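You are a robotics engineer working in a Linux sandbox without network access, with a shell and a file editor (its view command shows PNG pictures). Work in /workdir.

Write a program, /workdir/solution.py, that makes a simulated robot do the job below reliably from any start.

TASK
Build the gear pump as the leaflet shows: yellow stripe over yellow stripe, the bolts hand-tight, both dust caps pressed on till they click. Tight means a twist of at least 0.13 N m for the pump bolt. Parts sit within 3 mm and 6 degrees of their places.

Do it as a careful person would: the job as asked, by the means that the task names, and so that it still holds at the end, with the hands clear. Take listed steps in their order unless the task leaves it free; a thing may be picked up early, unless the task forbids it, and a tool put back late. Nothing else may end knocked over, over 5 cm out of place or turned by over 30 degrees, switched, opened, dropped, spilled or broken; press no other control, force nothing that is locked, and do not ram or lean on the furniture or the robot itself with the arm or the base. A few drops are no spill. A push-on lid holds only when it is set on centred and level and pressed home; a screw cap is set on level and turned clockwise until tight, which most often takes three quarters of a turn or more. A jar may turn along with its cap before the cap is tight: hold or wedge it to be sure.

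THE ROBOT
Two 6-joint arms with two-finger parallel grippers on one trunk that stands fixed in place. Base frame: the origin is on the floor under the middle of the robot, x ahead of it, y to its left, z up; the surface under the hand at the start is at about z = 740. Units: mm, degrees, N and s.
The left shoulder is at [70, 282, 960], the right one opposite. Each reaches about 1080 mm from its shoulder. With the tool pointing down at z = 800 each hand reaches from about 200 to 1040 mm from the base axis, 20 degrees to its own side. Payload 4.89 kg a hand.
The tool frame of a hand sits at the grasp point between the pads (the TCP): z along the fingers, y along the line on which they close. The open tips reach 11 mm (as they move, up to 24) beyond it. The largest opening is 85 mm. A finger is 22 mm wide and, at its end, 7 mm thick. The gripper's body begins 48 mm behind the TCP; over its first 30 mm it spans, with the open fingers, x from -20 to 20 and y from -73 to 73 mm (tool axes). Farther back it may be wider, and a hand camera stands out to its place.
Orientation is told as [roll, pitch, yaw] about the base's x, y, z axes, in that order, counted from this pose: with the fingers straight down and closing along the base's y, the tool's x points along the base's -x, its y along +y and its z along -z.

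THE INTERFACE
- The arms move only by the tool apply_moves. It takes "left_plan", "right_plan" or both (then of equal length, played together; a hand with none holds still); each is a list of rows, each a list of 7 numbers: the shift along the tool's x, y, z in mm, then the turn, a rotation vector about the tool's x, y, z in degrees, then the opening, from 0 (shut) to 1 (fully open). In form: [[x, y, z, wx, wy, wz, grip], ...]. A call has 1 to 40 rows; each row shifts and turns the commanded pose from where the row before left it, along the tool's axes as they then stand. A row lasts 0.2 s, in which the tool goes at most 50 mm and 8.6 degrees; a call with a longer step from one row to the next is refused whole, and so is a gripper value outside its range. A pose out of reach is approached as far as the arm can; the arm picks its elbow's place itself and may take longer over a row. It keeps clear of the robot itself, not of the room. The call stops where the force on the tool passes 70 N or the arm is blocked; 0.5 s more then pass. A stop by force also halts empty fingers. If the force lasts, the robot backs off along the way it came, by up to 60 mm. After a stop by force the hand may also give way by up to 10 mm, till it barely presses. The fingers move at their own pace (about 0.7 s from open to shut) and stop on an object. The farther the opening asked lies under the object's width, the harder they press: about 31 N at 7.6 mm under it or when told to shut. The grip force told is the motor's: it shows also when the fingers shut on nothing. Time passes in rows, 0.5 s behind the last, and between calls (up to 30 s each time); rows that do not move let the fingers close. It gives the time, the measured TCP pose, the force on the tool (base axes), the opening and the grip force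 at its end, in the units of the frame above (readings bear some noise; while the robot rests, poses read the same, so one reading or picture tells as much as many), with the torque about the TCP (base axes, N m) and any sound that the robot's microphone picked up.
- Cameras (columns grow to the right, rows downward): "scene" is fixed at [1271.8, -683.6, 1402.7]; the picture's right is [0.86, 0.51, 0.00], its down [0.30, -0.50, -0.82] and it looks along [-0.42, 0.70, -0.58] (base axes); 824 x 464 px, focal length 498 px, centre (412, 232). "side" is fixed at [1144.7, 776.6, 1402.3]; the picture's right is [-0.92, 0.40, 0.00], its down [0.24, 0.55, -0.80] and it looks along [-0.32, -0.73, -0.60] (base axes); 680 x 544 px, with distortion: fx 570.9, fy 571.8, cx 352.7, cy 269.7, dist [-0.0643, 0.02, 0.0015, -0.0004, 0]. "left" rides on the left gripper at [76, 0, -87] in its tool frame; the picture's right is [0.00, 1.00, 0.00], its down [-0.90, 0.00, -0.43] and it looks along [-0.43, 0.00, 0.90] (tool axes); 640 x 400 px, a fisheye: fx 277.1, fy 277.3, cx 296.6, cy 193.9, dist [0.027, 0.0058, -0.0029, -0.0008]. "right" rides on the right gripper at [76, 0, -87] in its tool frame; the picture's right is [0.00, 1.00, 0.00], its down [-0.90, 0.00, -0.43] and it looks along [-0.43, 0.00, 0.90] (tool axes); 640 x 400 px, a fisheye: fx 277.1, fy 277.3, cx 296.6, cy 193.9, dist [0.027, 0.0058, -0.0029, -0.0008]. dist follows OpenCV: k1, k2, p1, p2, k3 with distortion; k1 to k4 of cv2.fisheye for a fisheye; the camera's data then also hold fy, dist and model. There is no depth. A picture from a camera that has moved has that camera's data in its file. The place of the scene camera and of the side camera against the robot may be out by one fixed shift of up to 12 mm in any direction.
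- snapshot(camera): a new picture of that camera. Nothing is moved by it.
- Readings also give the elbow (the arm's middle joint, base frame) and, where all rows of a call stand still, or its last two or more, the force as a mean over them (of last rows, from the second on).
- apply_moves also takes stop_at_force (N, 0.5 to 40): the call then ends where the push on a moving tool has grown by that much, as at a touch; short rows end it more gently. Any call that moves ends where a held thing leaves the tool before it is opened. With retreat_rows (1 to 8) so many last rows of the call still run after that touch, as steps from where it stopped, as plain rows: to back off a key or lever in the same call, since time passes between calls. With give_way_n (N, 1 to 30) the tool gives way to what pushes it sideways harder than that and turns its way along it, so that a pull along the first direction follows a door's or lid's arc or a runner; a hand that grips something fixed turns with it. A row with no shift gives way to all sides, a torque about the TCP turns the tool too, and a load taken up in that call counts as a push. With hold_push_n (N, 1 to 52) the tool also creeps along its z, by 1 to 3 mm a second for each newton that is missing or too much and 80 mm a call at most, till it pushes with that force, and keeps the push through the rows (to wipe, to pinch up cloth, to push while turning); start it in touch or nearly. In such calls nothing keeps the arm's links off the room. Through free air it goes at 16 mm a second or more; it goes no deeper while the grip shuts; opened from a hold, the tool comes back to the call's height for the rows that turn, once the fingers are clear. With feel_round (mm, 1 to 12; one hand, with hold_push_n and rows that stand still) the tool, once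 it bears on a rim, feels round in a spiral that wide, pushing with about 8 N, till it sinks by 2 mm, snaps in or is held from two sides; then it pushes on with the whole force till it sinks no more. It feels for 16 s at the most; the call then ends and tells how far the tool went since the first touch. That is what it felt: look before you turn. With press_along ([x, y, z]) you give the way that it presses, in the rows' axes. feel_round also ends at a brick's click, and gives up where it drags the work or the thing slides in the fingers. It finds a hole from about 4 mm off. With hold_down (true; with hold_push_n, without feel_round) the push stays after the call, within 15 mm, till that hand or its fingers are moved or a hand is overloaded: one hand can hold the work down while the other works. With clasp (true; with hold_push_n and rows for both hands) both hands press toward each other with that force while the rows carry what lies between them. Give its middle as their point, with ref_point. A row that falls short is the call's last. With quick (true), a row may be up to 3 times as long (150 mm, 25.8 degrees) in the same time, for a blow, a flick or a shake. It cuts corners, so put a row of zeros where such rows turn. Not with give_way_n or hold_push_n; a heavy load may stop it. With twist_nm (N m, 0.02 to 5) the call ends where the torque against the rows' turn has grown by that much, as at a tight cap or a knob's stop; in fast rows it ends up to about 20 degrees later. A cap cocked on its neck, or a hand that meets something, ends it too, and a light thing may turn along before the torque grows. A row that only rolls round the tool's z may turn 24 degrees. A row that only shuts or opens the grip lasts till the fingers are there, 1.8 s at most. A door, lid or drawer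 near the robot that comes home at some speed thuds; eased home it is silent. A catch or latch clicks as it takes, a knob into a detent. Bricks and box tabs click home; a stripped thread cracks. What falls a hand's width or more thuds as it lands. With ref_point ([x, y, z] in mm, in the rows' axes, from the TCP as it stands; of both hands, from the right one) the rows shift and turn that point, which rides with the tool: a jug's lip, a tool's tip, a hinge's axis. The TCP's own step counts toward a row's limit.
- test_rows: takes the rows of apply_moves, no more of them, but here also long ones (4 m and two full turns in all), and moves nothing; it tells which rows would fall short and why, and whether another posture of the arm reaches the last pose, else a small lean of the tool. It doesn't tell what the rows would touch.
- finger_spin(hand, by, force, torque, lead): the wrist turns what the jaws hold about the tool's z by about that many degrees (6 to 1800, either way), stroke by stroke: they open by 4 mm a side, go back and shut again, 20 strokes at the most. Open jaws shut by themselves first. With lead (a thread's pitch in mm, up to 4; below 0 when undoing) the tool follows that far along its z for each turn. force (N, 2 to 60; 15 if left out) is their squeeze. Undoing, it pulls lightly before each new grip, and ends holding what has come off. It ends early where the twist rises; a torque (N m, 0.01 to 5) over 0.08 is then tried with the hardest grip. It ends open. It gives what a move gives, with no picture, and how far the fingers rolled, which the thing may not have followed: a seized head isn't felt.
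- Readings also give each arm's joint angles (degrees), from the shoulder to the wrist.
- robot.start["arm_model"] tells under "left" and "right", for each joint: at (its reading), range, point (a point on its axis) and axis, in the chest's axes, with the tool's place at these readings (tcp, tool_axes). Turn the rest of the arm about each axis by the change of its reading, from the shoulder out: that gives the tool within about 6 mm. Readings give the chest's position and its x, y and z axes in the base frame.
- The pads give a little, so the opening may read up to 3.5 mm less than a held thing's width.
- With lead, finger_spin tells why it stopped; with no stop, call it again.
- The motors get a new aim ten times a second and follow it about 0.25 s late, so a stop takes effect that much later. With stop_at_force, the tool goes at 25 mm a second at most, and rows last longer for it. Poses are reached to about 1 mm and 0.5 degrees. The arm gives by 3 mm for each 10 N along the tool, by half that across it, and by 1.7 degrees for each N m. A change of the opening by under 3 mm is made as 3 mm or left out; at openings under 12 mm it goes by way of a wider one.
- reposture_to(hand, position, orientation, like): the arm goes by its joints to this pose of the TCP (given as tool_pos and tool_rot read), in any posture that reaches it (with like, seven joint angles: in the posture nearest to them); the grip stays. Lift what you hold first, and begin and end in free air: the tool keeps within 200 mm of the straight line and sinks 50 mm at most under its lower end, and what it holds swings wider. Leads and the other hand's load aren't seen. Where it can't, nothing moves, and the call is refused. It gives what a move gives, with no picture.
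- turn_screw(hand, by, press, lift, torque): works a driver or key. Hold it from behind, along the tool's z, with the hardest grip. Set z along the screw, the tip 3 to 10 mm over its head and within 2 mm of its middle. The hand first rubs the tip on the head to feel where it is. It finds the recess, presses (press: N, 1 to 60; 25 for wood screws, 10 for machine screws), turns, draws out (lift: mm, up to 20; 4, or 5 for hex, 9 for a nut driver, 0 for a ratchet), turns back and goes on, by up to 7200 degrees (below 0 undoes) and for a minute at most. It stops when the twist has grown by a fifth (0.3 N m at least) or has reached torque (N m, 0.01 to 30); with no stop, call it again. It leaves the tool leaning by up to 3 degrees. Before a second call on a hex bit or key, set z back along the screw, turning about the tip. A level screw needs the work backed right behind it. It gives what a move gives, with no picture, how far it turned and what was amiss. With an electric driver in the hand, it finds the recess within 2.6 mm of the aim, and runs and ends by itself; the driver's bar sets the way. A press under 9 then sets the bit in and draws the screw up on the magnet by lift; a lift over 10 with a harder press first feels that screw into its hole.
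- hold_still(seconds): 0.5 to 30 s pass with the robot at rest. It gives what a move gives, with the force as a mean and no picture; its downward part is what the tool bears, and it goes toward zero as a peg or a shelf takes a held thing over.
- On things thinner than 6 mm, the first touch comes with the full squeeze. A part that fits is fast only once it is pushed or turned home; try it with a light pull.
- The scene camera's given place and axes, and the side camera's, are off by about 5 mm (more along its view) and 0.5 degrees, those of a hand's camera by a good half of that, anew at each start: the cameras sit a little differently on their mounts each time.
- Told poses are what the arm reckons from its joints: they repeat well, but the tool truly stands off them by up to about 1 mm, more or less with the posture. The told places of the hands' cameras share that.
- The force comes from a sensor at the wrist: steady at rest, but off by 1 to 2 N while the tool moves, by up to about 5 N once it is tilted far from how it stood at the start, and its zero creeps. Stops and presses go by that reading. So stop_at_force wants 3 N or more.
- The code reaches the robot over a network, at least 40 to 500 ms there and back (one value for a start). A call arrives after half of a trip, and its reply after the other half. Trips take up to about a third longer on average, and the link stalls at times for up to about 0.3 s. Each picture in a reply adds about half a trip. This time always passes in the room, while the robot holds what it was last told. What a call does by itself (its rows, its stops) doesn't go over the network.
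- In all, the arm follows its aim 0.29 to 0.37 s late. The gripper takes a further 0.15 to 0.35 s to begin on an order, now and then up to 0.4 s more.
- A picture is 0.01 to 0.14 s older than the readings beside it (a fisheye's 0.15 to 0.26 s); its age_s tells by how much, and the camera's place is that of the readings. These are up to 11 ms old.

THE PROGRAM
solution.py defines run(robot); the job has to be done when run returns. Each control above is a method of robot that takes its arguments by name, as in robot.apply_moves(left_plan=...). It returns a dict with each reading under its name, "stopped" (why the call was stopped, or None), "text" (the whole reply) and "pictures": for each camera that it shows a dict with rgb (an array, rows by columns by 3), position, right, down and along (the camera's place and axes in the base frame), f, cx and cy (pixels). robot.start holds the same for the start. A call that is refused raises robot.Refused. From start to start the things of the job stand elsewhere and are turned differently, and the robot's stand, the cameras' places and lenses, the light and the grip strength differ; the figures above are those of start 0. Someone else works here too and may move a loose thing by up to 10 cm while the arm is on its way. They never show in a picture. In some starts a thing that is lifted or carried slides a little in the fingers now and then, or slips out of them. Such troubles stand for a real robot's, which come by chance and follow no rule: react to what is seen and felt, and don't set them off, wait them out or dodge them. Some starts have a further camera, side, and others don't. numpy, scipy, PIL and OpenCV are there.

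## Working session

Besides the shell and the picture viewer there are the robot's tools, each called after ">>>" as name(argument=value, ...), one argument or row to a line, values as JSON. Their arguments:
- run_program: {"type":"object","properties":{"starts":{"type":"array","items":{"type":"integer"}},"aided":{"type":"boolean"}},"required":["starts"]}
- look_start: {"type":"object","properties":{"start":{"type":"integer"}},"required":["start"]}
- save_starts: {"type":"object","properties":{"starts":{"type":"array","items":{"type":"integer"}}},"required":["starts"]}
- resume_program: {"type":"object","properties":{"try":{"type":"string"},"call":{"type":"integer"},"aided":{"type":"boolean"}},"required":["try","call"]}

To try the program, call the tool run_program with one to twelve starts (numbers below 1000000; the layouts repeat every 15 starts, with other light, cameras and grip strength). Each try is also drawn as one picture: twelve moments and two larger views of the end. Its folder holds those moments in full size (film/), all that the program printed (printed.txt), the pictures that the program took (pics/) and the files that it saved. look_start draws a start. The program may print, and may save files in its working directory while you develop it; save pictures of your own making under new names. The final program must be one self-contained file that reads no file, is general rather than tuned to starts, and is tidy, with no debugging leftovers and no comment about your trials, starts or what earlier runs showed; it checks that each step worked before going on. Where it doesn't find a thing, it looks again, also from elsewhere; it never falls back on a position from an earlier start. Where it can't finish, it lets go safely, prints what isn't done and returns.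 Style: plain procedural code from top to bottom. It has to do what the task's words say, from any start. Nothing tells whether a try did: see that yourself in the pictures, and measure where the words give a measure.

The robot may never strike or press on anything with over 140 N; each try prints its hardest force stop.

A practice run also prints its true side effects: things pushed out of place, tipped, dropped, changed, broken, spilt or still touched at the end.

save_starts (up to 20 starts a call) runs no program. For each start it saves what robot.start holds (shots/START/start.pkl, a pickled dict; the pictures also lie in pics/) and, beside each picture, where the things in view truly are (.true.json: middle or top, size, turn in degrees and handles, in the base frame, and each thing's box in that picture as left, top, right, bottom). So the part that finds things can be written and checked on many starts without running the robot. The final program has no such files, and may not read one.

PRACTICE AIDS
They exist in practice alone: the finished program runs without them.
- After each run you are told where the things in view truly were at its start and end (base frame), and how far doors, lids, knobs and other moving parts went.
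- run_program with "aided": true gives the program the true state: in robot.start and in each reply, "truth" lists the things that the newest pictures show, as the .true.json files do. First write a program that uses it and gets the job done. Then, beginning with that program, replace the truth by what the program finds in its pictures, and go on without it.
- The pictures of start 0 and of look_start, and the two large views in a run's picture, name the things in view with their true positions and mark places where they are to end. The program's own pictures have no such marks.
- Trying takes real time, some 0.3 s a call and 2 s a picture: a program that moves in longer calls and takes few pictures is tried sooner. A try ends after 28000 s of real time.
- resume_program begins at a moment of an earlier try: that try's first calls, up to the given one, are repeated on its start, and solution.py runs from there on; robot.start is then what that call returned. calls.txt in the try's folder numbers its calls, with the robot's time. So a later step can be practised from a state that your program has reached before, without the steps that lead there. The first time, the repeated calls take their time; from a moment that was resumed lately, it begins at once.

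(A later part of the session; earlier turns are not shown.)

>>> run_program(
  starts=[16,18,23,26,29,20,27,15,21,22,24,19],
  aided=true,
)

```text
start 16: the program ran to its end; ended at 837 s after 357 calls; force stops 0; side effects: none; picture: runs/027_start16/film.png
truly, at the start (base frame, mm): bronze bushing middle [714.0, -25.0, 750.0], turned -63.0 degrees; bronze bushing middle [675.0, -264.0, 750.0], turned -144.0 degrees; bronze bushing middle [971.0, -20.0, 750.0], turned 151.0 degrees; bronze bushing middle [669.0, -82.0, 750.0], turned -86.0 degrees; dowel pin middle [750.0, -181.0, 799.0], turned 90.0 degrees; dowel pin middle [750.0, -141.0, 799.0], turned 90.0 degrees; drive gear middle [911.0, -225.0, 790.0], turned -85.0 degrees; idler gear middle [750.0, -231.0, 813.0], turned 90.0 degrees; wear plate middle [838.0, -290.0, 753.0], turned 90.0 degrees; gear housing middle [1087.0, 161.0, 751.0], turned -118.0 degrees; pump cover middle [963.0, 398.0, 761.0], turned 0.0 degrees; blue dust cap middle [702.0, 229.0, 749.0], turned 68.0 degrees; red dust cap middle [678.0, 186.0, 749.0], turned -62.0 degrees; pump bolt middle [794.0, -45.0, 747.0], turned -177.0 degrees; pump bolt middle [995.0, 43.0, 747.0], turned 132.0 degrees; pump bolt middle [647.0, 271.0, 747.0], turned 156.0 degrees
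truly, at the end (base frame, mm): bronze bushing middle [860.0, -15.0, 800.0], turned -76.0 degrees; bronze bushing middle [675.0, -264.0, 750.0], turned -144.0 degrees; bronze bushing middle [860.0, 15.0, 800.0], turned -166.0 degrees; bronze bushing middle [669.0, -82.0, 750.0], turned -86.0 degrees; dowel pin middle [860.0, 46.0, 815.0], turned -98.0 degrees; dowel pin middle [860.0, -46.0, 815.0], turned -116.0 degrees; drive gear middle [860.0, -15.0, 804.0], turned -79.0 degrees; idler gear middle [859.0, 16.0, 823.0], turned 66.0 degrees; wear plate middle [860.0, 0.0, 806.0], turned 90.0 degrees; gear housing middle [1069.0, 169.0, 751.0], turned -120.0 degrees; pump cover middle [963.0, 398.0, 761.0], turned 0.0 degrees; blue dust cap middle [702.0, 229.0, 749.0], turned 68.0 degrees; red dust cap middle [678.0, 186.0, 749.0], turned -62.0 degrees; pump bolt middle [644.0, 450.0, 747.0], turned 33.0 degrees; pump bolt middle [896.0, 275.0, 747.0], turned -159.0 degrees; pump bolt middle [647.0, 271.0, 747.0], turned 156.0 degrees
Trying again: no grip on the housing
Trying again: no grip on the housing
Trying again: no grip on the housing
Trying again: no grip on the housing
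Trying again: no grip on the housing
Trying again: no grip on the housing
Trying again: no grip on the housing
Trying again: no grip on the housing
Trying again: no grip on the housing
Trying again: no grip on the housing
Trying again: no grip on the housing
Trying again: no grip on the housing
Trying again: no grip on the housing
Trying again: no grip on the housing
Stopped: too many attempts
Not done: housing, bushing, bushing, cover, bolt, bolt, bolt, bolt, red cap, blue cap

start 18: the program ran to its end; ended at 816 s after 360 calls; force stops 0; side effects: none; picture: runs/027_start18/film.png
truly, at the start (base frame, mm): bronze bushing middle [852.0, -271.0, 750.0], turned 69.0 degrees; bronze bushing middle [1103.0, -200.0, 750.0], turned 123.0 degrees; bronze bushing middle [804.0, -29.0, 750.0], turned -103.0 degrees; bronze bushing middle [676.0, -105.0, 750.0], turned 165.0 degrees; dowel pin middle [750.0, -81.0, 799.0], turned 90.0 degrees; dowel pin middle [750.0, -41.0, 799.0], turned 90.0 degrees; drive gear middle [896.0, -51.0, 790.0], turned 72.0 degrees; idler gear middle [750.0, -131.0, 813.0], turned 90.0 degrees; wear plate middle [838.0, -186.0, 753.0], turned 96.0 degrees; gear housing middle [1035.0, 166.0, 751.0], turned 63.0 degrees; pump cover middle [970.0, 506.0, 761.0], turned -46.0 degrees; blue dust cap middle [836.0, 273.0, 749.0], turned 51.0 degrees; red dust cap middle [720.0, 290.0, 749.0], turned 103.0 degrees; pump bolt middle [750.0, 123.0, 747.0], turned -165.0 degrees; pump bolt middle [769.0, 208.0, 747.0], turned 71.0 degrees; pump bolt middle [724.0, 30.0, 747.0], turned -93.0 degrees
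truly, at the end (base frame, mm): bronze bushing middle [860.0, 115.0, 800.0], turned 54.0 degrees; bronze bushing middle [1103.0, -200.0, 750.0], turned 123.0 degrees; bronze bushing middle [860.0, 85.0, 842.0], turned 153.0 degrees; bronze bushing middle [860.0, 85.0, 800.0], turned 140.0 degrees; dowel pin middle [860.0, 146.0, 815.0], turned 99.0 degrees; dowel pin middle [860.0, 54.0, 815.0], turned 91.0 degrees; drive gear middle [860.0, 85.0, 804.0], turned 60.0 degrees; idler gear middle [860.0, 115.0, 823.0], turned 98.0 degrees; wear plate middle [860.0, 100.0, 806.0], turned 90.0 degrees; gear housing middle [860.0, 101.0, 821.0], turned -90.0 degrees; pump cover middle [970.0, 506.0, 761.0], turned -46.0 degrees; blue dust cap middle [836.0, 273.0, 749.0], turned 51.0 degrees; red dust cap middle [720.0, 290.0, 749.0], turned 103.0 degrees; pump bolt middle [750.0, 123.0, 747.0], turned -165.0 degrees; pump bolt middle [769.0, 208.0, 747.0], turned 71.0 degrees; pump bolt middle [724.0, 30.0, 747.0], turned -93.0 degrees
Trying again: no grip on the bushing
Trying again: no grip on the bushing
Trying again: no grip on the bushing
Trying again: no grip on the bushing
Trying again: no grip on the bushing
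Trying again: no grip on the bushing
Trying again: no grip on the bushing
Trying again: no grip on the bushing
Trying again: no grip on the bushing
Trying again: no grip on the bushing
Trying again: no grip on the bushing
Trying again: no grip on the bushing
Trying again: no grip on the bushing
Trying again: no grip on the bushing
Trying again: no grip on the bushing
Trying again: no grip on the bushing
Trying again: no grip on the bushing
Trying again: no grip on the bushing
Trying again: no grip on the bushing
Trying again: no grip on the bushing
Trying again: no grip on the bushing
Trying again: no grip on the bushing
Trying again: no grip on the bushing
Trying again: no grip on the bushing
Trying again: no grip on the bushing
Trying again: no grip on the bushing
Stopped: too many attempts
Not done: bushing, cover, bolt, bolt, bolt, bolt, red cap, blue cap

start 23: the program ran to its end; ended at 1950 s after 686 calls; force stops 0; side effects: none; picture: runs/027_start23/film.png
truly, at the start (base frame, mm): bronze bushing middle [791.0, -153.0, 750.0], turned 46.0 degrees; bronze bushing middle [689.0, -204.0, 750.0], turned -35.0 degrees; bronze bushing middle [1005.0, -158.0, 750.0], turned -70.0 degrees; bronze bushing middle [604.0, -339.0, 750.0], turned -23.0 degrees; dowel pin middle [750.0, -281.0, 799.0], turned 90.0 degrees; dowel pin middle [750.0, -241.0, 799.0], turned 90.0 degrees; drive gear middle [894.0, -250.0, 790.0], turned -96.0 degrees; idler gear middle [750.0, -331.0, 813.0], turned 90.0 degrees; wear plate middle [838.0, -390.0, 753.0], turned 90.0 degrees; gear housing middle [1008.0, -71.0, 751.0], turned 153.0 degrees; pump cover middle [806.0, 303.0, 761.0], turned 132.0 degrees; blue dust cap middle [879.0, 49.0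, 749.0], turned 152.0 degrees; red dust cap middle [719.0, 215.0, 749.0], turned -154.0 degrees; pump bolt middle [768.0, -102.0, 747.0], turned -95.0 degrees; pump bolt middle [876.0, 104.0, 747.0], turned 60.0 degrees; pump bolt middle [705.0, 30.0, 747.0], turned 152.0 degrees
truly, at the end (base frame, mm): bronze bushing middle [860.0, -84.0, 800.0], turned 76.0 degrees; bronze bushing middle [861.0, -83.0, 842.0], turned -11.0 degrees; bronze bushing middle [860.0, -115.0, 800.0], turned -6.0 degrees; dowel pin middle [860.0, -53.0, 815.0], turned -84.0 degrees; dowel pin middle [860.0, -145.0, 815.0], turned 94.0 degrees; drive gear middle [860.0, -114.0, 804.0], turned -87.0 degrees; idler gear middle [860.0, -84.0, 823.0], turned 73.0 degrees; wear plate middle [859.0, -99.0, 806.0], turned 90.0 degrees; gear housing middle [859.0, -99.0, 821.0], turned 90.0 degrees; pump cover middle [860.0, -99.0, 854.0], turned 90.0 degrees; blue dust cap middle [845.0, -99.0, 870.0], turned -96.0 degrees; red dust cap middle [875.0, -99.0, 870.0], turned -117.0 degrees; pump bolt middle [879.0, -58.0, 834.0], turned 178.0 degrees; pump bolt middle [841.0, -58.0, 834.0], turned 98.0 degrees; pump bolt middle [879.0, -142.0, 834.0], turned -87.0 degrees; pump bolt middle [841.0, -142.0, 834.0], turned -173.0 degrees
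Trying again: no grip on the housing
Trying again: no grip on the housing
Trying again: no grip on the housing
Trying again: no grip on the housing
Trying again: no grip on the housing
Trying again: no grip on the housing
Trying again: no grip on the housing
Trying again: no grip on the housing
Trying again: no grip on the housing
Trying again: no grip on the housing
Trying again: no grip on the housing
The pump is built.

start 26: the program ran to its end; ended at 1934 s after 660 calls; force stops 0; side effects: none; picture: runs/027_start26/film.png
truly, at the start (base frame, mm): bronze bushing middle [905.0, -125.0, 750.0], turned 75.0 degrees; bronze bushing middle [770.0, -17.0, 750.0], turned -22.0 degrees; bronze bushing middle [1035.0, -103.0, 750.0], turned 11.0 degrees; bronze bushing middle [665.0, -67.0, 750.0], turned 13.0 degrees; dowel pin middle [750.0, -181.0, 799.0], turned 90.0 degrees; dowel pin middle [750.0, -141.0, 799.0], turned 90.0 degrees; drive gear middle [845.0, -155.0, 790.0], turned 92.0 degrees; idler gear middle [750.0, -231.0, 813.0], turned 90.0 degrees; wear plate middle [835.0, -294.0, 753.0], turned 90.0 degrees; gear housing middle [969.0, 223.0, 751.0], turned 80.0 degrees; pump cover middle [1032.0, 42.0, 761.0], turned 93.0 degrees; blue dust cap middle [833.0, 158.0, 749.0], turned -52.0 degrees; red dust cap middle [896.0, 271.0, 749.0], turned -100.0 degrees; pump bolt middle [996.0, 442.0, 747.0], turned 115.0 degrees; pump bolt middle [727.0, 190.0, 747.0], turned 136.0 degrees; pump bolt middle [686.0, 219.0, 747.0], turned 175.0 degrees
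truly, at the end (base frame, mm): bronze bushing middle [860.0, -16.0, 842.0], turned 82.0 degrees; bronze bushing middle [860.0, -15.0, 800.0], turned -2.0 degrees; bronze bushing middle [860.0, 15.0, 842.0], turned 34.0 degrees; bronze bushing middle [860.0, 15.0, 800.0], turned -72.0 degrees; dowel pin middle [860.0, 46.0, 815.0], turned -97.0 degrees; dowel pin middle [860.0, -46.0, 815.0], turned -89.0 degrees; drive gear middle [860.0, -16.0, 804.0], turned 91.0 degrees; idler gear middle [860.0, 15.0, 823.0], turned 68.0 degrees; wear plate middle [860.0, -1.0, 806.0], turned 90.0 degrees; gear housing middle [860.0, -1.0, 821.0], turned 90.0 degrees; pump cover middle [860.0, 0.0, 854.0], turned 90.0 degrees; blue dust cap middle [845.0, 0.0, 870.0], turned -75.0 degrees; red dust cap middle [875.0, 0.0, 870.0], turned -62.0 degrees; pump bolt middle [879.0, -42.0, 834.0], turned 77.0 degrees; pump bolt middle [841.0, -42.0, 834.0], turned -155.0 degrees; pump bolt middle [841.0, 42.0, 834.0], turned 120.0 degrees
The pump is built.

start 29: the program ran to its end; ended at 1964 s after 723 calls; force stops 0; side effects: none; picture: runs/027_start29/film.png
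truly, at the start (base frame, mm): bronze bushing middle [722.0, 186.0, 750.0], turned 81.0 degrees; bronze bushing middle [940.0, -194.0, 750.0], turned 92.0 degrees; bronze bushing middle [1045.0, -240.0, 750.0], turned 49.0 degrees; bronze bushing middle [871.0, -196.0, 750.0], turned 132.0 degrees; dowel pin middle [750.0, -181.0, 799.0], turned 90.0 degrees; dowel pin middle [750.0, -141.0, 799.0], turned 90.0 degrees; drive gear middle [746.0, -33.0, 790.0], turned 177.0 degrees; idler gear middle [750.0, -231.0, 813.0], turned 90.0 degrees; wear plate middle [838.0, -290.0, 753.0], turned 90.0 degrees; gear housing middle [941.0, 151.0, 751.0], turned -51.0 degrees; pump cover middle [995.0, 290.0, 761.0], turned -68.0 degrees; blue dust cap middle [823.0, 239.0, 749.0], turned 74.0 degrees; red dust cap middle [699.0, 129.0, 749.0], turned -31.0 degrees; pump bolt middle [691.0, 355.0, 747.0], turned -48.0 degrees; pump bolt middle [684.0, 54.0, 747.0], turned -135.0 degrees; pump bolt middle [1007.0, 28.0, 747.0], turned 82.0 degrees
truly, at the end (base frame, mm): bronze bushing middle [860.0, -15.0, 842.0], turned -3.0 degrees; bronze bushing middle [860.0, 15.0, 800.0], turned 117.0 degrees; bronze bushing middle [860.0, 15.0, 842.0], turned 101.0 degrees; bronze bushing middle [860.0, -15.0, 800.0], turned 105.0 degrees; dowel pin middle [860.0, 46.0, 815.0], turned -98.0 degrees; dowel pin middle [860.0, -46.0, 815.0], turned -89.0 degrees; drive gear middle [860.0, -15.0, 804.0], turned 163.0 degrees; idler gear middle [860.0, 16.0, 823.0], turned 69.0 degrees; wear plate middle [860.0, -1.0, 806.0], turned 90.0 degrees; gear housing middle [861.0, 0.0, 821.0], turned -90.0 degrees; pump cover middle [860.0, -1.0, 854.0], turned 90.0 degrees; blue dust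 cap middle [845.0, -1.0, 870.0], turned -84.0 degrees; red dust cap middle [875.0, -1.0, 870.0], turned -151.0 degrees; pump bolt middle [879.0, -42.0, 834.0], turned 135.0 degrees; pump bolt middle [879.0, 42.0, 834.0], turned 92.0 degrees; pump bolt middle [841.0, 42.0, 834.0], turned 8.0 degrees
Trying again: the fingers missed the bushing
Trying again: the arm was stopped on its way
The pump is built.

start 20: the program ran to its end; ended at 1972 s after 649 calls; force stops 0; side effects: none; picture: runs/027_start20/film.png
truly, at the start (base frame, mm): bronze bushing middle [707.0, 182.0, 750.0], turned -150.0 degrees; bronze bushing middle [719.0, 229.0, 750.0], turned 76.0 degrees; bronze bushing middle [1045.0, 178.0, 750.0], turned 108.0 degrees; bronze bushing middle [888.0, 295.0, 750.0], turned 32.0 degrees; dowel pin middle [950.0, 281.0, 799.0], turned -90.0 degrees; dowel pin middle [950.0, 241.0, 799.0], turned -90.0 degrees; drive gear middle [762.0, 292.0, 790.0], turned -165.0 degrees; idler gear middle [950.0, 331.0, 813.0], turned -90.0 degrees; wear plate middle [862.0, 390.0, 753.0], turned -90.0 degrees; gear housing middle [827.0, -92.0, 751.0], turned 36.0 degrees; pump cover middle [1119.0, -302.0, 761.0], turned -157.0 degrees; blue dust cap middle [664.0, -93.0, 749.0], turned -21.0 degrees; red dust cap middle [848.0, -196.0, 749.0], turned -21.0 degrees; pump bolt middle [841.0, 196.0, 752.0], turned 142.0 degrees; pump bolt middle [924.0, 164.0, 747.0], turned 49.0 degrees; pump bolt middle [706.0, -5.0, 748.0], turned 59.0 degrees
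truly, at the end (base frame, mm): bronze bushing middle [840.0, 115.0, 800.0], turned -134.0 degrees; bronze bushing middle [840.0, 85.0, 800.0], turned -117.0 degrees; bronze bushing middle [840.0, 84.0, 842.0], turned 14.0 degrees; bronze bushing middle [840.0, 114.0, 842.0], turned -58.0 degrees; dowel pin middle [840.0, 54.0, 815.0], turned -105.0 degrees; dowel pin middle [840.0, 146.0, 815.0], turned -103.0 degrees; drive gear middle [840.0, 115.0, 804.0], turned -143.0 degrees; idler gear middle [840.0, 84.0, 823.0], turned -124.0 degrees; wear plate middle [840.0, 101.0, 806.0], turned -90.0 degrees; gear housing middle [840.0, 100.0, 821.0], turned -90.0 degrees; pump cover middle [839.0, 99.0, 854.0], turned -90.0 degrees; blue dust cap middle [854.0, 99.0, 870.0], turned 151.0 degrees; red dust cap middle [824.0, 99.0, 870.0], turned -147.0 degrees; pump bolt middle [821.0, 58.0, 834.0], turned -154.0 degrees; pump bolt middle [859.0, 142.0, 834.0], turned 36.0 degrees; pump bolt middle [859.0, 58.0, 834.0], turned -113.0 degrees
The pump is built.

start 27: the program ran to its end; ended at 2105 s after 1114 calls; force stops 0; side effects: none; picture: runs/027_start27/film.png
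truly, at the start (base frame, mm): bronze bushing middle [728.0, -366.0, 750.0], turned -90.0 degrees; bronze bushing middle [983.0, -103.0, 750.0], turned -145.0 degrees; bronze bushing middle [991.0, 40.0, 750.0], turned -176.0 degrees; bronze bushing middle [857.0, -157.0, 750.0], turned 113.0 degrees; dowel pin middle [750.0, -181.0, 799.0], turned 90.0 degrees; dowel pin middle [750.0, -141.0, 799.0], turned 90.0 degrees; drive gear middle [748.0, -65.0, 790.0], turned 69.0 degrees; idler gear middle [750.0, -231.0, 813.0], turned 90.0 degrees; wear plate middle [839.0, -285.0, 753.0], turned 84.0 degrees; gear housing middle [908.0, 124.0, 751.0], turned -179.0 degrees; pump cover middle [1002.0, 324.0, 761.0], turned 88.0 degrees; blue dust cap middle [769.0, 48.0, 749.0], turned -141.0 degrees; red dust cap middle [886.0, 198.0, 749.0], turned 91.0 degrees; pump bolt middle [737.0, 317.0, 747.0], turned -147.0 degrees; pump bolt middle [721.0, 19.0, 747.0], turned 156.0 degrees; pump bolt middle [701.0, 182.0, 747.0], turned 154.0 degrees
truly, at the end (base frame, mm): bronze bushing middle [860.0, -16.0, 800.0], turned -116.0 degrees; bronze bushing middle [983.0, -103.0, 750.0], turned -145.0 degrees; bronze bushing middle [991.0, 40.0, 750.0], turned -176.0 degrees; bronze bushing middle [860.0, 15.0, 800.0], turned 107.0 degrees; dowel pin middle [805.0, -166.0, 765.0], turned 80.0 degrees; dowel pin middle [860.0, -46.0, 815.0], turned -90.0 degrees; drive gear middle [748.0, -65.0, 790.0], turned 69.0 degrees; idler gear middle [750.0, -231.0, 813.0], turned 90.0 degrees; wear plate middle [839.0, -285.0, 753.0], turned 84.0 degrees; gear housing middle [908.0, 124.0, 751.0], turned -179.0 degrees; pump cover middle [1002.0, 324.0, 761.0], turned 88.0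 degrees; blue dust cap middle [769.0, 48.0, 749.0], turned -141.0 degrees; red dust cap middle [886.0, 198.0, 749.0], turned 91.0 degrees; pump bolt middle [737.0, 317.0, 747.0], turned -147.0 degrees; pump bolt middle [721.0, 19.0, 747.0], turned 156.0 degrees; pump bolt middle [701.0, 182.0, 747.0], turned 154.0 degrees
Trying again: the arm was stopped on its way
Trying again: no dowel is to be seen
Trying again: no dowel is to be seen
Trying again: no free way for the arm
Trying again: no dowel is to be seen
Trying again: no dowel is to be seen
Trying again: no dowel is to be seen
Trying again: no dowel is to be seen
Trying again: no dowel is to be seen
Trying again: no dowel is to be seen
Trying again: no dowel is to be seen
Trying again: no dowel is to be seen
Trying again: no dowel is to be seen
Trying again: no dowel is to be seen
Stopped: too many attempts
Not done: dowel, wear plate, idler gear, drive gear, housing, bushing, bushing, cover, bolt, bolt, bolt, bolt, red cap, blue cap

start 15: the program ran to its end; ended at 2338 s after 763 calls; force stops 0; side effects: none; picture: runs/027_start15/film.png
truly, at the start (base frame, mm): bronze bushing middle [739.0, -76.0, 750.0], turned -115.0 degrees; bronze bushing middle [863.0, -404.0, 750.0], turned 4.0 degrees; bronze bushing middle [977.0, -185.0, 750.0], turned 53.0 degrees; bronze bushing middle [686.0, -258.0, 750.0], turned 57.0 degrees; dowel pin middle [750.0, -181.0, 799.0], turned 90.0 degrees; dowel pin middle [750.0, -141.0, 799.0], turned 90.0 degrees; drive gear middle [740.0, 52.0, 790.0], turned 132.0 degrees; idler gear middle [750.0, -231.0, 813.0], turned 90.0 degrees; wear plate middle [841.0, -288.0, 753.0], turned 89.0 degrees; gear housing middle [950.0, 172.0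, 751.0], turned 123.0 degrees; pump cover middle [940.0, 342.0, 761.0], turned 95.0 degrees; blue dust cap middle [628.0, 307.0, 749.0], turned -109.0 degrees; red dust cap middle [758.0, -11.0, 749.0], turned -148.0 degrees; pump bolt middle [680.0, 207.0, 747.0], turned -177.0 degrees; pump bolt middle [852.0, 314.0, 747.0], turned -1.0 degrees; pump bolt middle [971.0, 54.0, 747.0], turned -9.0 degrees
truly, at the end (base frame, mm): bronze bushing middle [860.0, -16.0, 800.0], turned 65.0 degrees; bronze bushing middle [859.0, -15.0, 842.0], turned 26.0 degrees; bronze bushing middle [860.0, 15.0, 842.0], turned 83.0 degrees; bronze bushing middle [860.0, 15.0, 800.0], turned 140.0 degrees; dowel pin middle [860.0, 46.0, 815.0], turned -110.0 degrees; dowel pin middle [860.0, -46.0, 815.0], turned -76.0 degrees; drive gear middle [859.0, -16.0, 804.0], turned 128.0 degrees; idler gear middle [860.0, 15.0, 823.0], turned 68.0 degrees; wear plate middle [860.0, 0.0, 806.0], turned 90.0 degrees; gear housing middle [859.0, 0.0, 821.0], turned 90.0 degrees; pump cover middle [859.0, 1.0, 854.0], turned 90.0 degrees; blue dust cap middle [844.0, 1.0, 870.0], turned 71.0 degrees; red dust cap middle [874.0, 1.0, 870.0], turned -36.0 degrees; pump bolt middle [879.0, -42.0, 834.0], turned -81.0 degrees; pump bolt middle [879.0, 42.0, 834.0], turned 61.0 degrees; pump bolt middle [841.0, -42.0, 834.0], turned -149.0 degrees
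Trying again: the arm was stopped on its way
Trying again: the arm was stopped on its way
Trying again: the hand is caught
The pump is built.

start 21: the program ran to its end; ended at 1822 s after 679 calls; force stops 0; side effects: none; picture: runs/027_start21/film.png
truly, at the start (base frame, mm): bronze bushing middle [612.0, -270.0, 750.0], turned 121.0 degrees; bronze bushing middle [935.0, -238.0, 750.0], turned -169.0 degrees; bronze bushing middle [686.0, -256.0, 750.0], turned -173.0 degrees; bronze bushing middle [742.0, -68.0, 750.0], turned -171.0 degrees; dowel pin middle [750.0, -181.0, 799.0], turned 90.0 degrees; dowel pin middle [750.0, -141.0, 799.0], turned 90.0 degrees; drive gear middle [698.0, -149.0, 790.0], turned 71.0 degrees; idler gear middle [750.0, -231.0, 813.0], turned 90.0 degrees; wear plate middle [838.0, -290.0, 753.0], turned 90.0 degrees; gear housing middle [1053.0, -93.0, 751.0], turned -27.0 degrees; pump cover middle [865.0, 383.0, 761.0], turned 80.0 degrees; blue dust cap middle [732.0, -24.0, 749.0], turned 123.0 degrees; red dust cap middle [716.0, 240.0, 749.0], turned -109.0 degrees; pump bolt middle [940.0, 98.0, 747.0], turned -156.0 degrees; pump bolt middle [686.0, 50.0, 747.0], turned 169.0 degrees; pump bolt middle [1025.0, 253.0, 747.0], turned 53.0 degrees
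truly, at the end (base frame, mm): bronze bushing middle [860.0, 15.0, 800.0], turned 73.0 degrees; bronze bushing middle [860.0, 16.0, 842.0], turned -154.0 degrees; bronze bushing middle [860.0, -15.0, 842.0], turned -90.0 degrees; bronze bushing middle [860.0, -15.0, 800.0], turned -5.0 degrees; dowel pin middle [860.0, 46.0, 815.0], turned 96.0 degrees; dowel pin middle [860.0, -46.0, 815.0], turned -90.0 degrees; drive gear middle [860.0, -15.0, 804.0], turned 21.0 degrees; idler gear middle [860.0, 16.0, 823.0], turned 67.0 degrees; wear plate middle [861.0, 0.0, 806.0], turned 90.0 degrees; gear housing middle [860.0, 1.0, 821.0], turned -90.0 degrees; pump cover middle [860.0, 1.0, 854.0], turned 90.0 degrees; blue dust cap middle [845.0, 1.0, 870.0], turned 96.0 degrees; red dust cap middle [875.0, 1.0, 870.0], turned 172.0 degrees; pump bolt middle [841.0, -42.0, 834.0], turned -140.0 degrees; pump bolt middle [879.0, -42.0, 834.0], turned -87.0 degrees; pump bolt middle [841.0, 42.0, 834.0], turned 152.0 degrees
Trying again: no free way for the arm
Trying again: no free way for the arm
Trying again: the arm was stopped on its way
The pump is built.

start 22: the program ran to its end; ended at 1716 s after 626 calls; force stops 0; side effects: none; picture: runs/027_start22/film.png
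truly, at the start (base frame, mm): bronze bushing middle [658.0, -216.0, 750.0], turned -32.0 degrees; bronze bushing middle [752.0, -165.0, 750.0], turned -18.0 degrees; bronze bushing middle [691.0, -162.0, 750.0], turned 4.0 degrees; bronze bushing middle [863.0, -234.0, 750.0], turned 175.0 degrees; dowel pin middle [750.0, -281.0, 799.0], turned 90.0 degrees; dowel pin middle [750.0, -241.0, 799.0], turned 90.0 degrees; drive gear middle [917.0, -184.0, 790.0], turned 29.0 degrees; idler gear middle [750.0, -331.0, 813.0], turned 90.0 degrees; wear plate middle [838.0, -389.0, 753.0], turned 86.0 degrees; gear housing middle [981.0, 1.0, 751.0], turned 139.0 degrees; pump cover middle [903.0, 193.0, 761.0], turned -59.0 degrees; blue dust cap middle [925.0, 100.0, 749.0], turned -111.0 degrees; red dust cap middle [688.0, 150.0, 749.0], turned -18.0 degrees; pump bolt middle [938.0, -268.0, 747.0], turned -5.0 degrees; pump bolt middle [782.0, -60.0, 747.0], turned 124.0 degrees; pump bolt middle [689.0, -66.0, 747.0], turned 57.0 degrees
truly, at the end (base frame, mm): bronze bushing middle [860.0, -115.0, 842.0], turned -123.0 degrees; bronze bushing middle [860.0, -85.0, 800.0], turned -165.0 degrees; bronze bushing middle [860.0, -115.0, 800.0], turned -48.0 degrees; bronze bushing middle [860.0, -84.0, 842.0], turned 167.0 degrees; dowel pin middle [860.0, -54.0, 815.0], turned -87.0 degrees; dowel pin middle [860.0, -146.0, 815.0], turned -90.0 degrees; drive gear middle [860.0, -115.0, 804.0], turned 53.0 degrees; idler gear middle [860.0, -84.0, 823.0], turned 75.0 degrees; wear plate middle [860.0, -99.0, 806.0], turned 90.0 degrees; gear housing middle [860.0, -99.0, 821.0], turned 90.0 degrees; pump cover middle [860.0, -99.0, 854.0], turned 90.0 degrees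; blue dust cap middle [845.0, -99.0, 870.0], turned 1.0 degrees; red dust cap middle [875.0, -99.0, 870.0], turned -19.0 degrees; pump bolt middle [841.0, -142.0, 834.0], turned -96.0 degrees; pump bolt middle [879.0, -58.0, 834.0], turned 176.0 degrees; pump bolt middle [879.0, -142.0, 834.0], turned -92.0 degrees
The pump is built.

start 24: the program ran to its end; ended at 871 s after 373 calls; force stops 0; side effects: none; picture: runs/027_start24/film.png
truly, at the start (base frame, mm): bronze bushing middle [844.0, -91.0, 750.0], turned -172.0 degrees; bronze bushing middle [983.0, -18.0, 750.0], turned 48.0 degrees; bronze bushing middle [599.0, -189.0, 750.0], turned -130.0 degrees; bronze bushing middle [908.0, -103.0, 750.0], turned 59.0 degrees; dowel pin middle [750.0, -131.0, 799.0], turned 90.0 degrees; dowel pin middle [750.0, -91.0, 799.0], turned 90.0 degrees; drive gear middle [851.0, -337.0, 790.0], turned 85.0 degrees; idler gear middle [750.0, -181.0, 813.0], turned 90.0 degrees; wear plate middle [836.0, -232.0, 753.0], turned 94.0 degrees; gear housing middle [986.0, 205.0, 751.0], turned 129.0 degrees; pump cover middle [868.0, 247.0, 761.0], turned -80.0 degrees; blue dust cap middle [699.0, 167.0, 749.0], turned 44.0 degrees; red dust cap middle [707.0, 255.0, 749.0], turned 23.0 degrees; pump bolt middle [878.0, 350.0, 747.0], turned 96.0 degrees; pump bolt middle [681.0, 354.0, 747.0], turned 122.0 degrees; pump bolt middle [994.0, 418.0, 747.0], turned 51.0 degrees
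truly, at the end (base frame, mm): bronze bushing middle [860.0, 65.0, 800.0], turned 156.0 degrees; bronze bushing middle [983.0, -18.0, 750.0], turned 48.0 degrees; bronze bushing middle [860.0, 35.0, 800.0], turned -164.0 degrees; bronze bushing middle [860.0, 35.0, 842.0], turned 68.0 degrees; dowel pin middle [860.0, 96.0, 815.0], turned 90.0 degrees; dowel pin middle [860.0, 4.0, 815.0], turned 98.0 degrees; drive gear middle [860.0, 34.0, 804.0], turned 94.0 degrees; idler gear middle [860.0, 65.0, 823.0], turned 101.0 degrees; wear plate middle [860.0, 50.0, 806.0], turned 90.0 degrees; gear housing middle [860.0, 50.0, 821.0], turned 90.0 degrees; pump cover middle [868.0, 247.0, 761.0], turned -80.0 degrees; blue dust cap middle [699.0, 167.0, 749.0], turned 44.0 degrees; red dust cap middle [707.0, 255.0, 749.0], turned 23.0 degrees; pump bolt middle [878.0, 350.0, 747.0], turned 96.0 degrees; pump bolt middle [681.0, 354.0, 747.0], turned 122.0 degrees; pump bolt middle [994.0, 418.0, 747.0], turned 51.0 degrees
Trying again: no grip on the bushing
Trying again: no grip on the bushing
Trying again: no grip on the bushing
Trying again: no grip on the bushing
Trying again: no grip on the bushing
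Trying again: no grip on the bushing
Trying again: no grip on the bushing
Trying again: no grip on the bushing
Trying again: no grip on the bushing
Trying again: no grip on the bushing
Trying again: no grip on the bushing
Trying again: no grip on the bushing
Trying again: no grip on the bushing
Trying again: no grip on the bushing
Trying again: no grip on the bushing
Trying again: no grip on the bushing
Trying again: no grip on the bushing
Trying again: no grip on the bushing
Trying again: no grip on the bushing
Trying again: no grip on the bushing
Trying again: no grip on the bushing
Trying again: no grip on the bushing
Trying again: no grip on the bushing
Trying again: no grip on the bushing
Trying again: no grip on the bushing
Trying again: no grip on the bushing
Stopped: too many attempts
Not done: bushing, cover, bolt, bolt, bolt, bolt, red cap, blue cap

start 19: the program ran to its end; ended at 1909 s after 718 calls; force stops 0; side effects: none; picture: runs/027_start19/film.png
truly, at the start (base frame, mm): bronze bushing middle [907.0, 105.0, 750.0], turned -91.0 degrees; bronze bushing middle [1033.0, 229.0, 750.0], turned 85.0 degrees; bronze bushing middle [940.0, 360.0, 750.0], turned 32.0 degrees; bronze bushing middle [780.0, 269.0, 750.0], turned -116.0 degrees; dowel pin middle [950.0, 181.0, 799.0], turned -90.0 degrees; dowel pin middle [950.0, 141.0, 799.0], turned -90.0 degrees; drive gear middle [818.0, 156.0, 790.0], turned 70.0 degrees; idler gear middle [950.0, 231.0, 813.0], turned -90.0 degrees; wear plate middle [865.0, 295.0, 753.0], turned -85.0 degrees; gear housing middle [739.0, -197.0, 751.0], turned -31.0 degrees; pump cover middle [1062.0, -323.0, 761.0], turned -90.0 degrees; blue dust cap middle [775.0, -290.0, 749.0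], turned -84.0 degrees; red dust cap middle [751.0, -46.0, 749.0], turned 179.0 degrees; pump bolt middle [838.0, -154.0, 747.0], turned 24.0 degrees; pump bolt middle [988.0, 32.0, 747.0], turned 12.0 degrees; pump bolt middle [792.0, -388.0, 747.0], turned -98.0 degrees
truly, at the end (base frame, mm): bronze bushing middle [841.0, 15.0, 842.0], turned 155.0 degrees; bronze bushing middle [841.0, -15.0, 842.0], turned -9.0 degrees; bronze bushing middle [840.0, -15.0, 800.0], turned 20.0 degrees; bronze bushing middle [840.0, 15.0, 800.0], turned -84.0 degrees; dowel pin middle [840.0, -46.0, 815.0], turned -71.0 degrees; dowel pin middle [841.0, 46.0, 815.0], turned -117.0 degrees; drive gear middle [841.0, 16.0, 804.0], turned 86.0 degrees; idler gear middle [841.0, -15.0, 823.0], turned -107.0 degrees; wear plate middle [841.0, 0.0, 806.0], turned -90.0 degrees; gear housing middle [841.0, 0.0, 821.0], turned -90.0 degrees; pump cover middle [841.0, 0.0, 854.0], turned -90.0 degrees; blue dust cap middle [856.0, 0.0, 870.0], turned -91.0 degrees; red dust cap middle [826.0, 0.0, 870.0], turned -149.0 degrees; pump bolt middle [821.0, 42.0, 834.0], turned 123.0 degrees; pump bolt middle [859.0, 42.0, 834.0], turned 68.0 degrees; pump bolt middle [859.0, -42.0, 834.0], turned -81.0 degrees
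Trying again: the red cap does not go in
The pump is built.
```

```bash
cd /workdir && wc -l src/* tools/devhooks.py && cat build.py
```

```text
   24 src/00_head.py
   81 src/05_kit.py
  148 src/10_geometry.py
  177 src/15_arm.py
  156 src/20_motion.py
  168 src/30_camera.py
  117 src/35_finding.py
  274 src/40_survey.py
  264 src/50_grips.py
  292 src/60_handling.py
  138 src/70_run.py
  147 tools/devhooks.py
 1986 total
"""python build.py [final]: concatenates src into solution.py"""
import glob, sys
text = "".join(open(f).read() for f in sorted(glob.glob("/workdir/src/[0-9]*.py")))
if "final" in sys.argv:
    text = "".join(line for line in text.splitlines(True) if not line.rstrip().endswith("# DEV"))
else:
    text += open("/workdir/tools/devhooks.py").read()
compile(text, "solution.py", "exec")
open("/workdir/solution.py", "w").write(text)
print(len(text.splitlines()), "lines")
```

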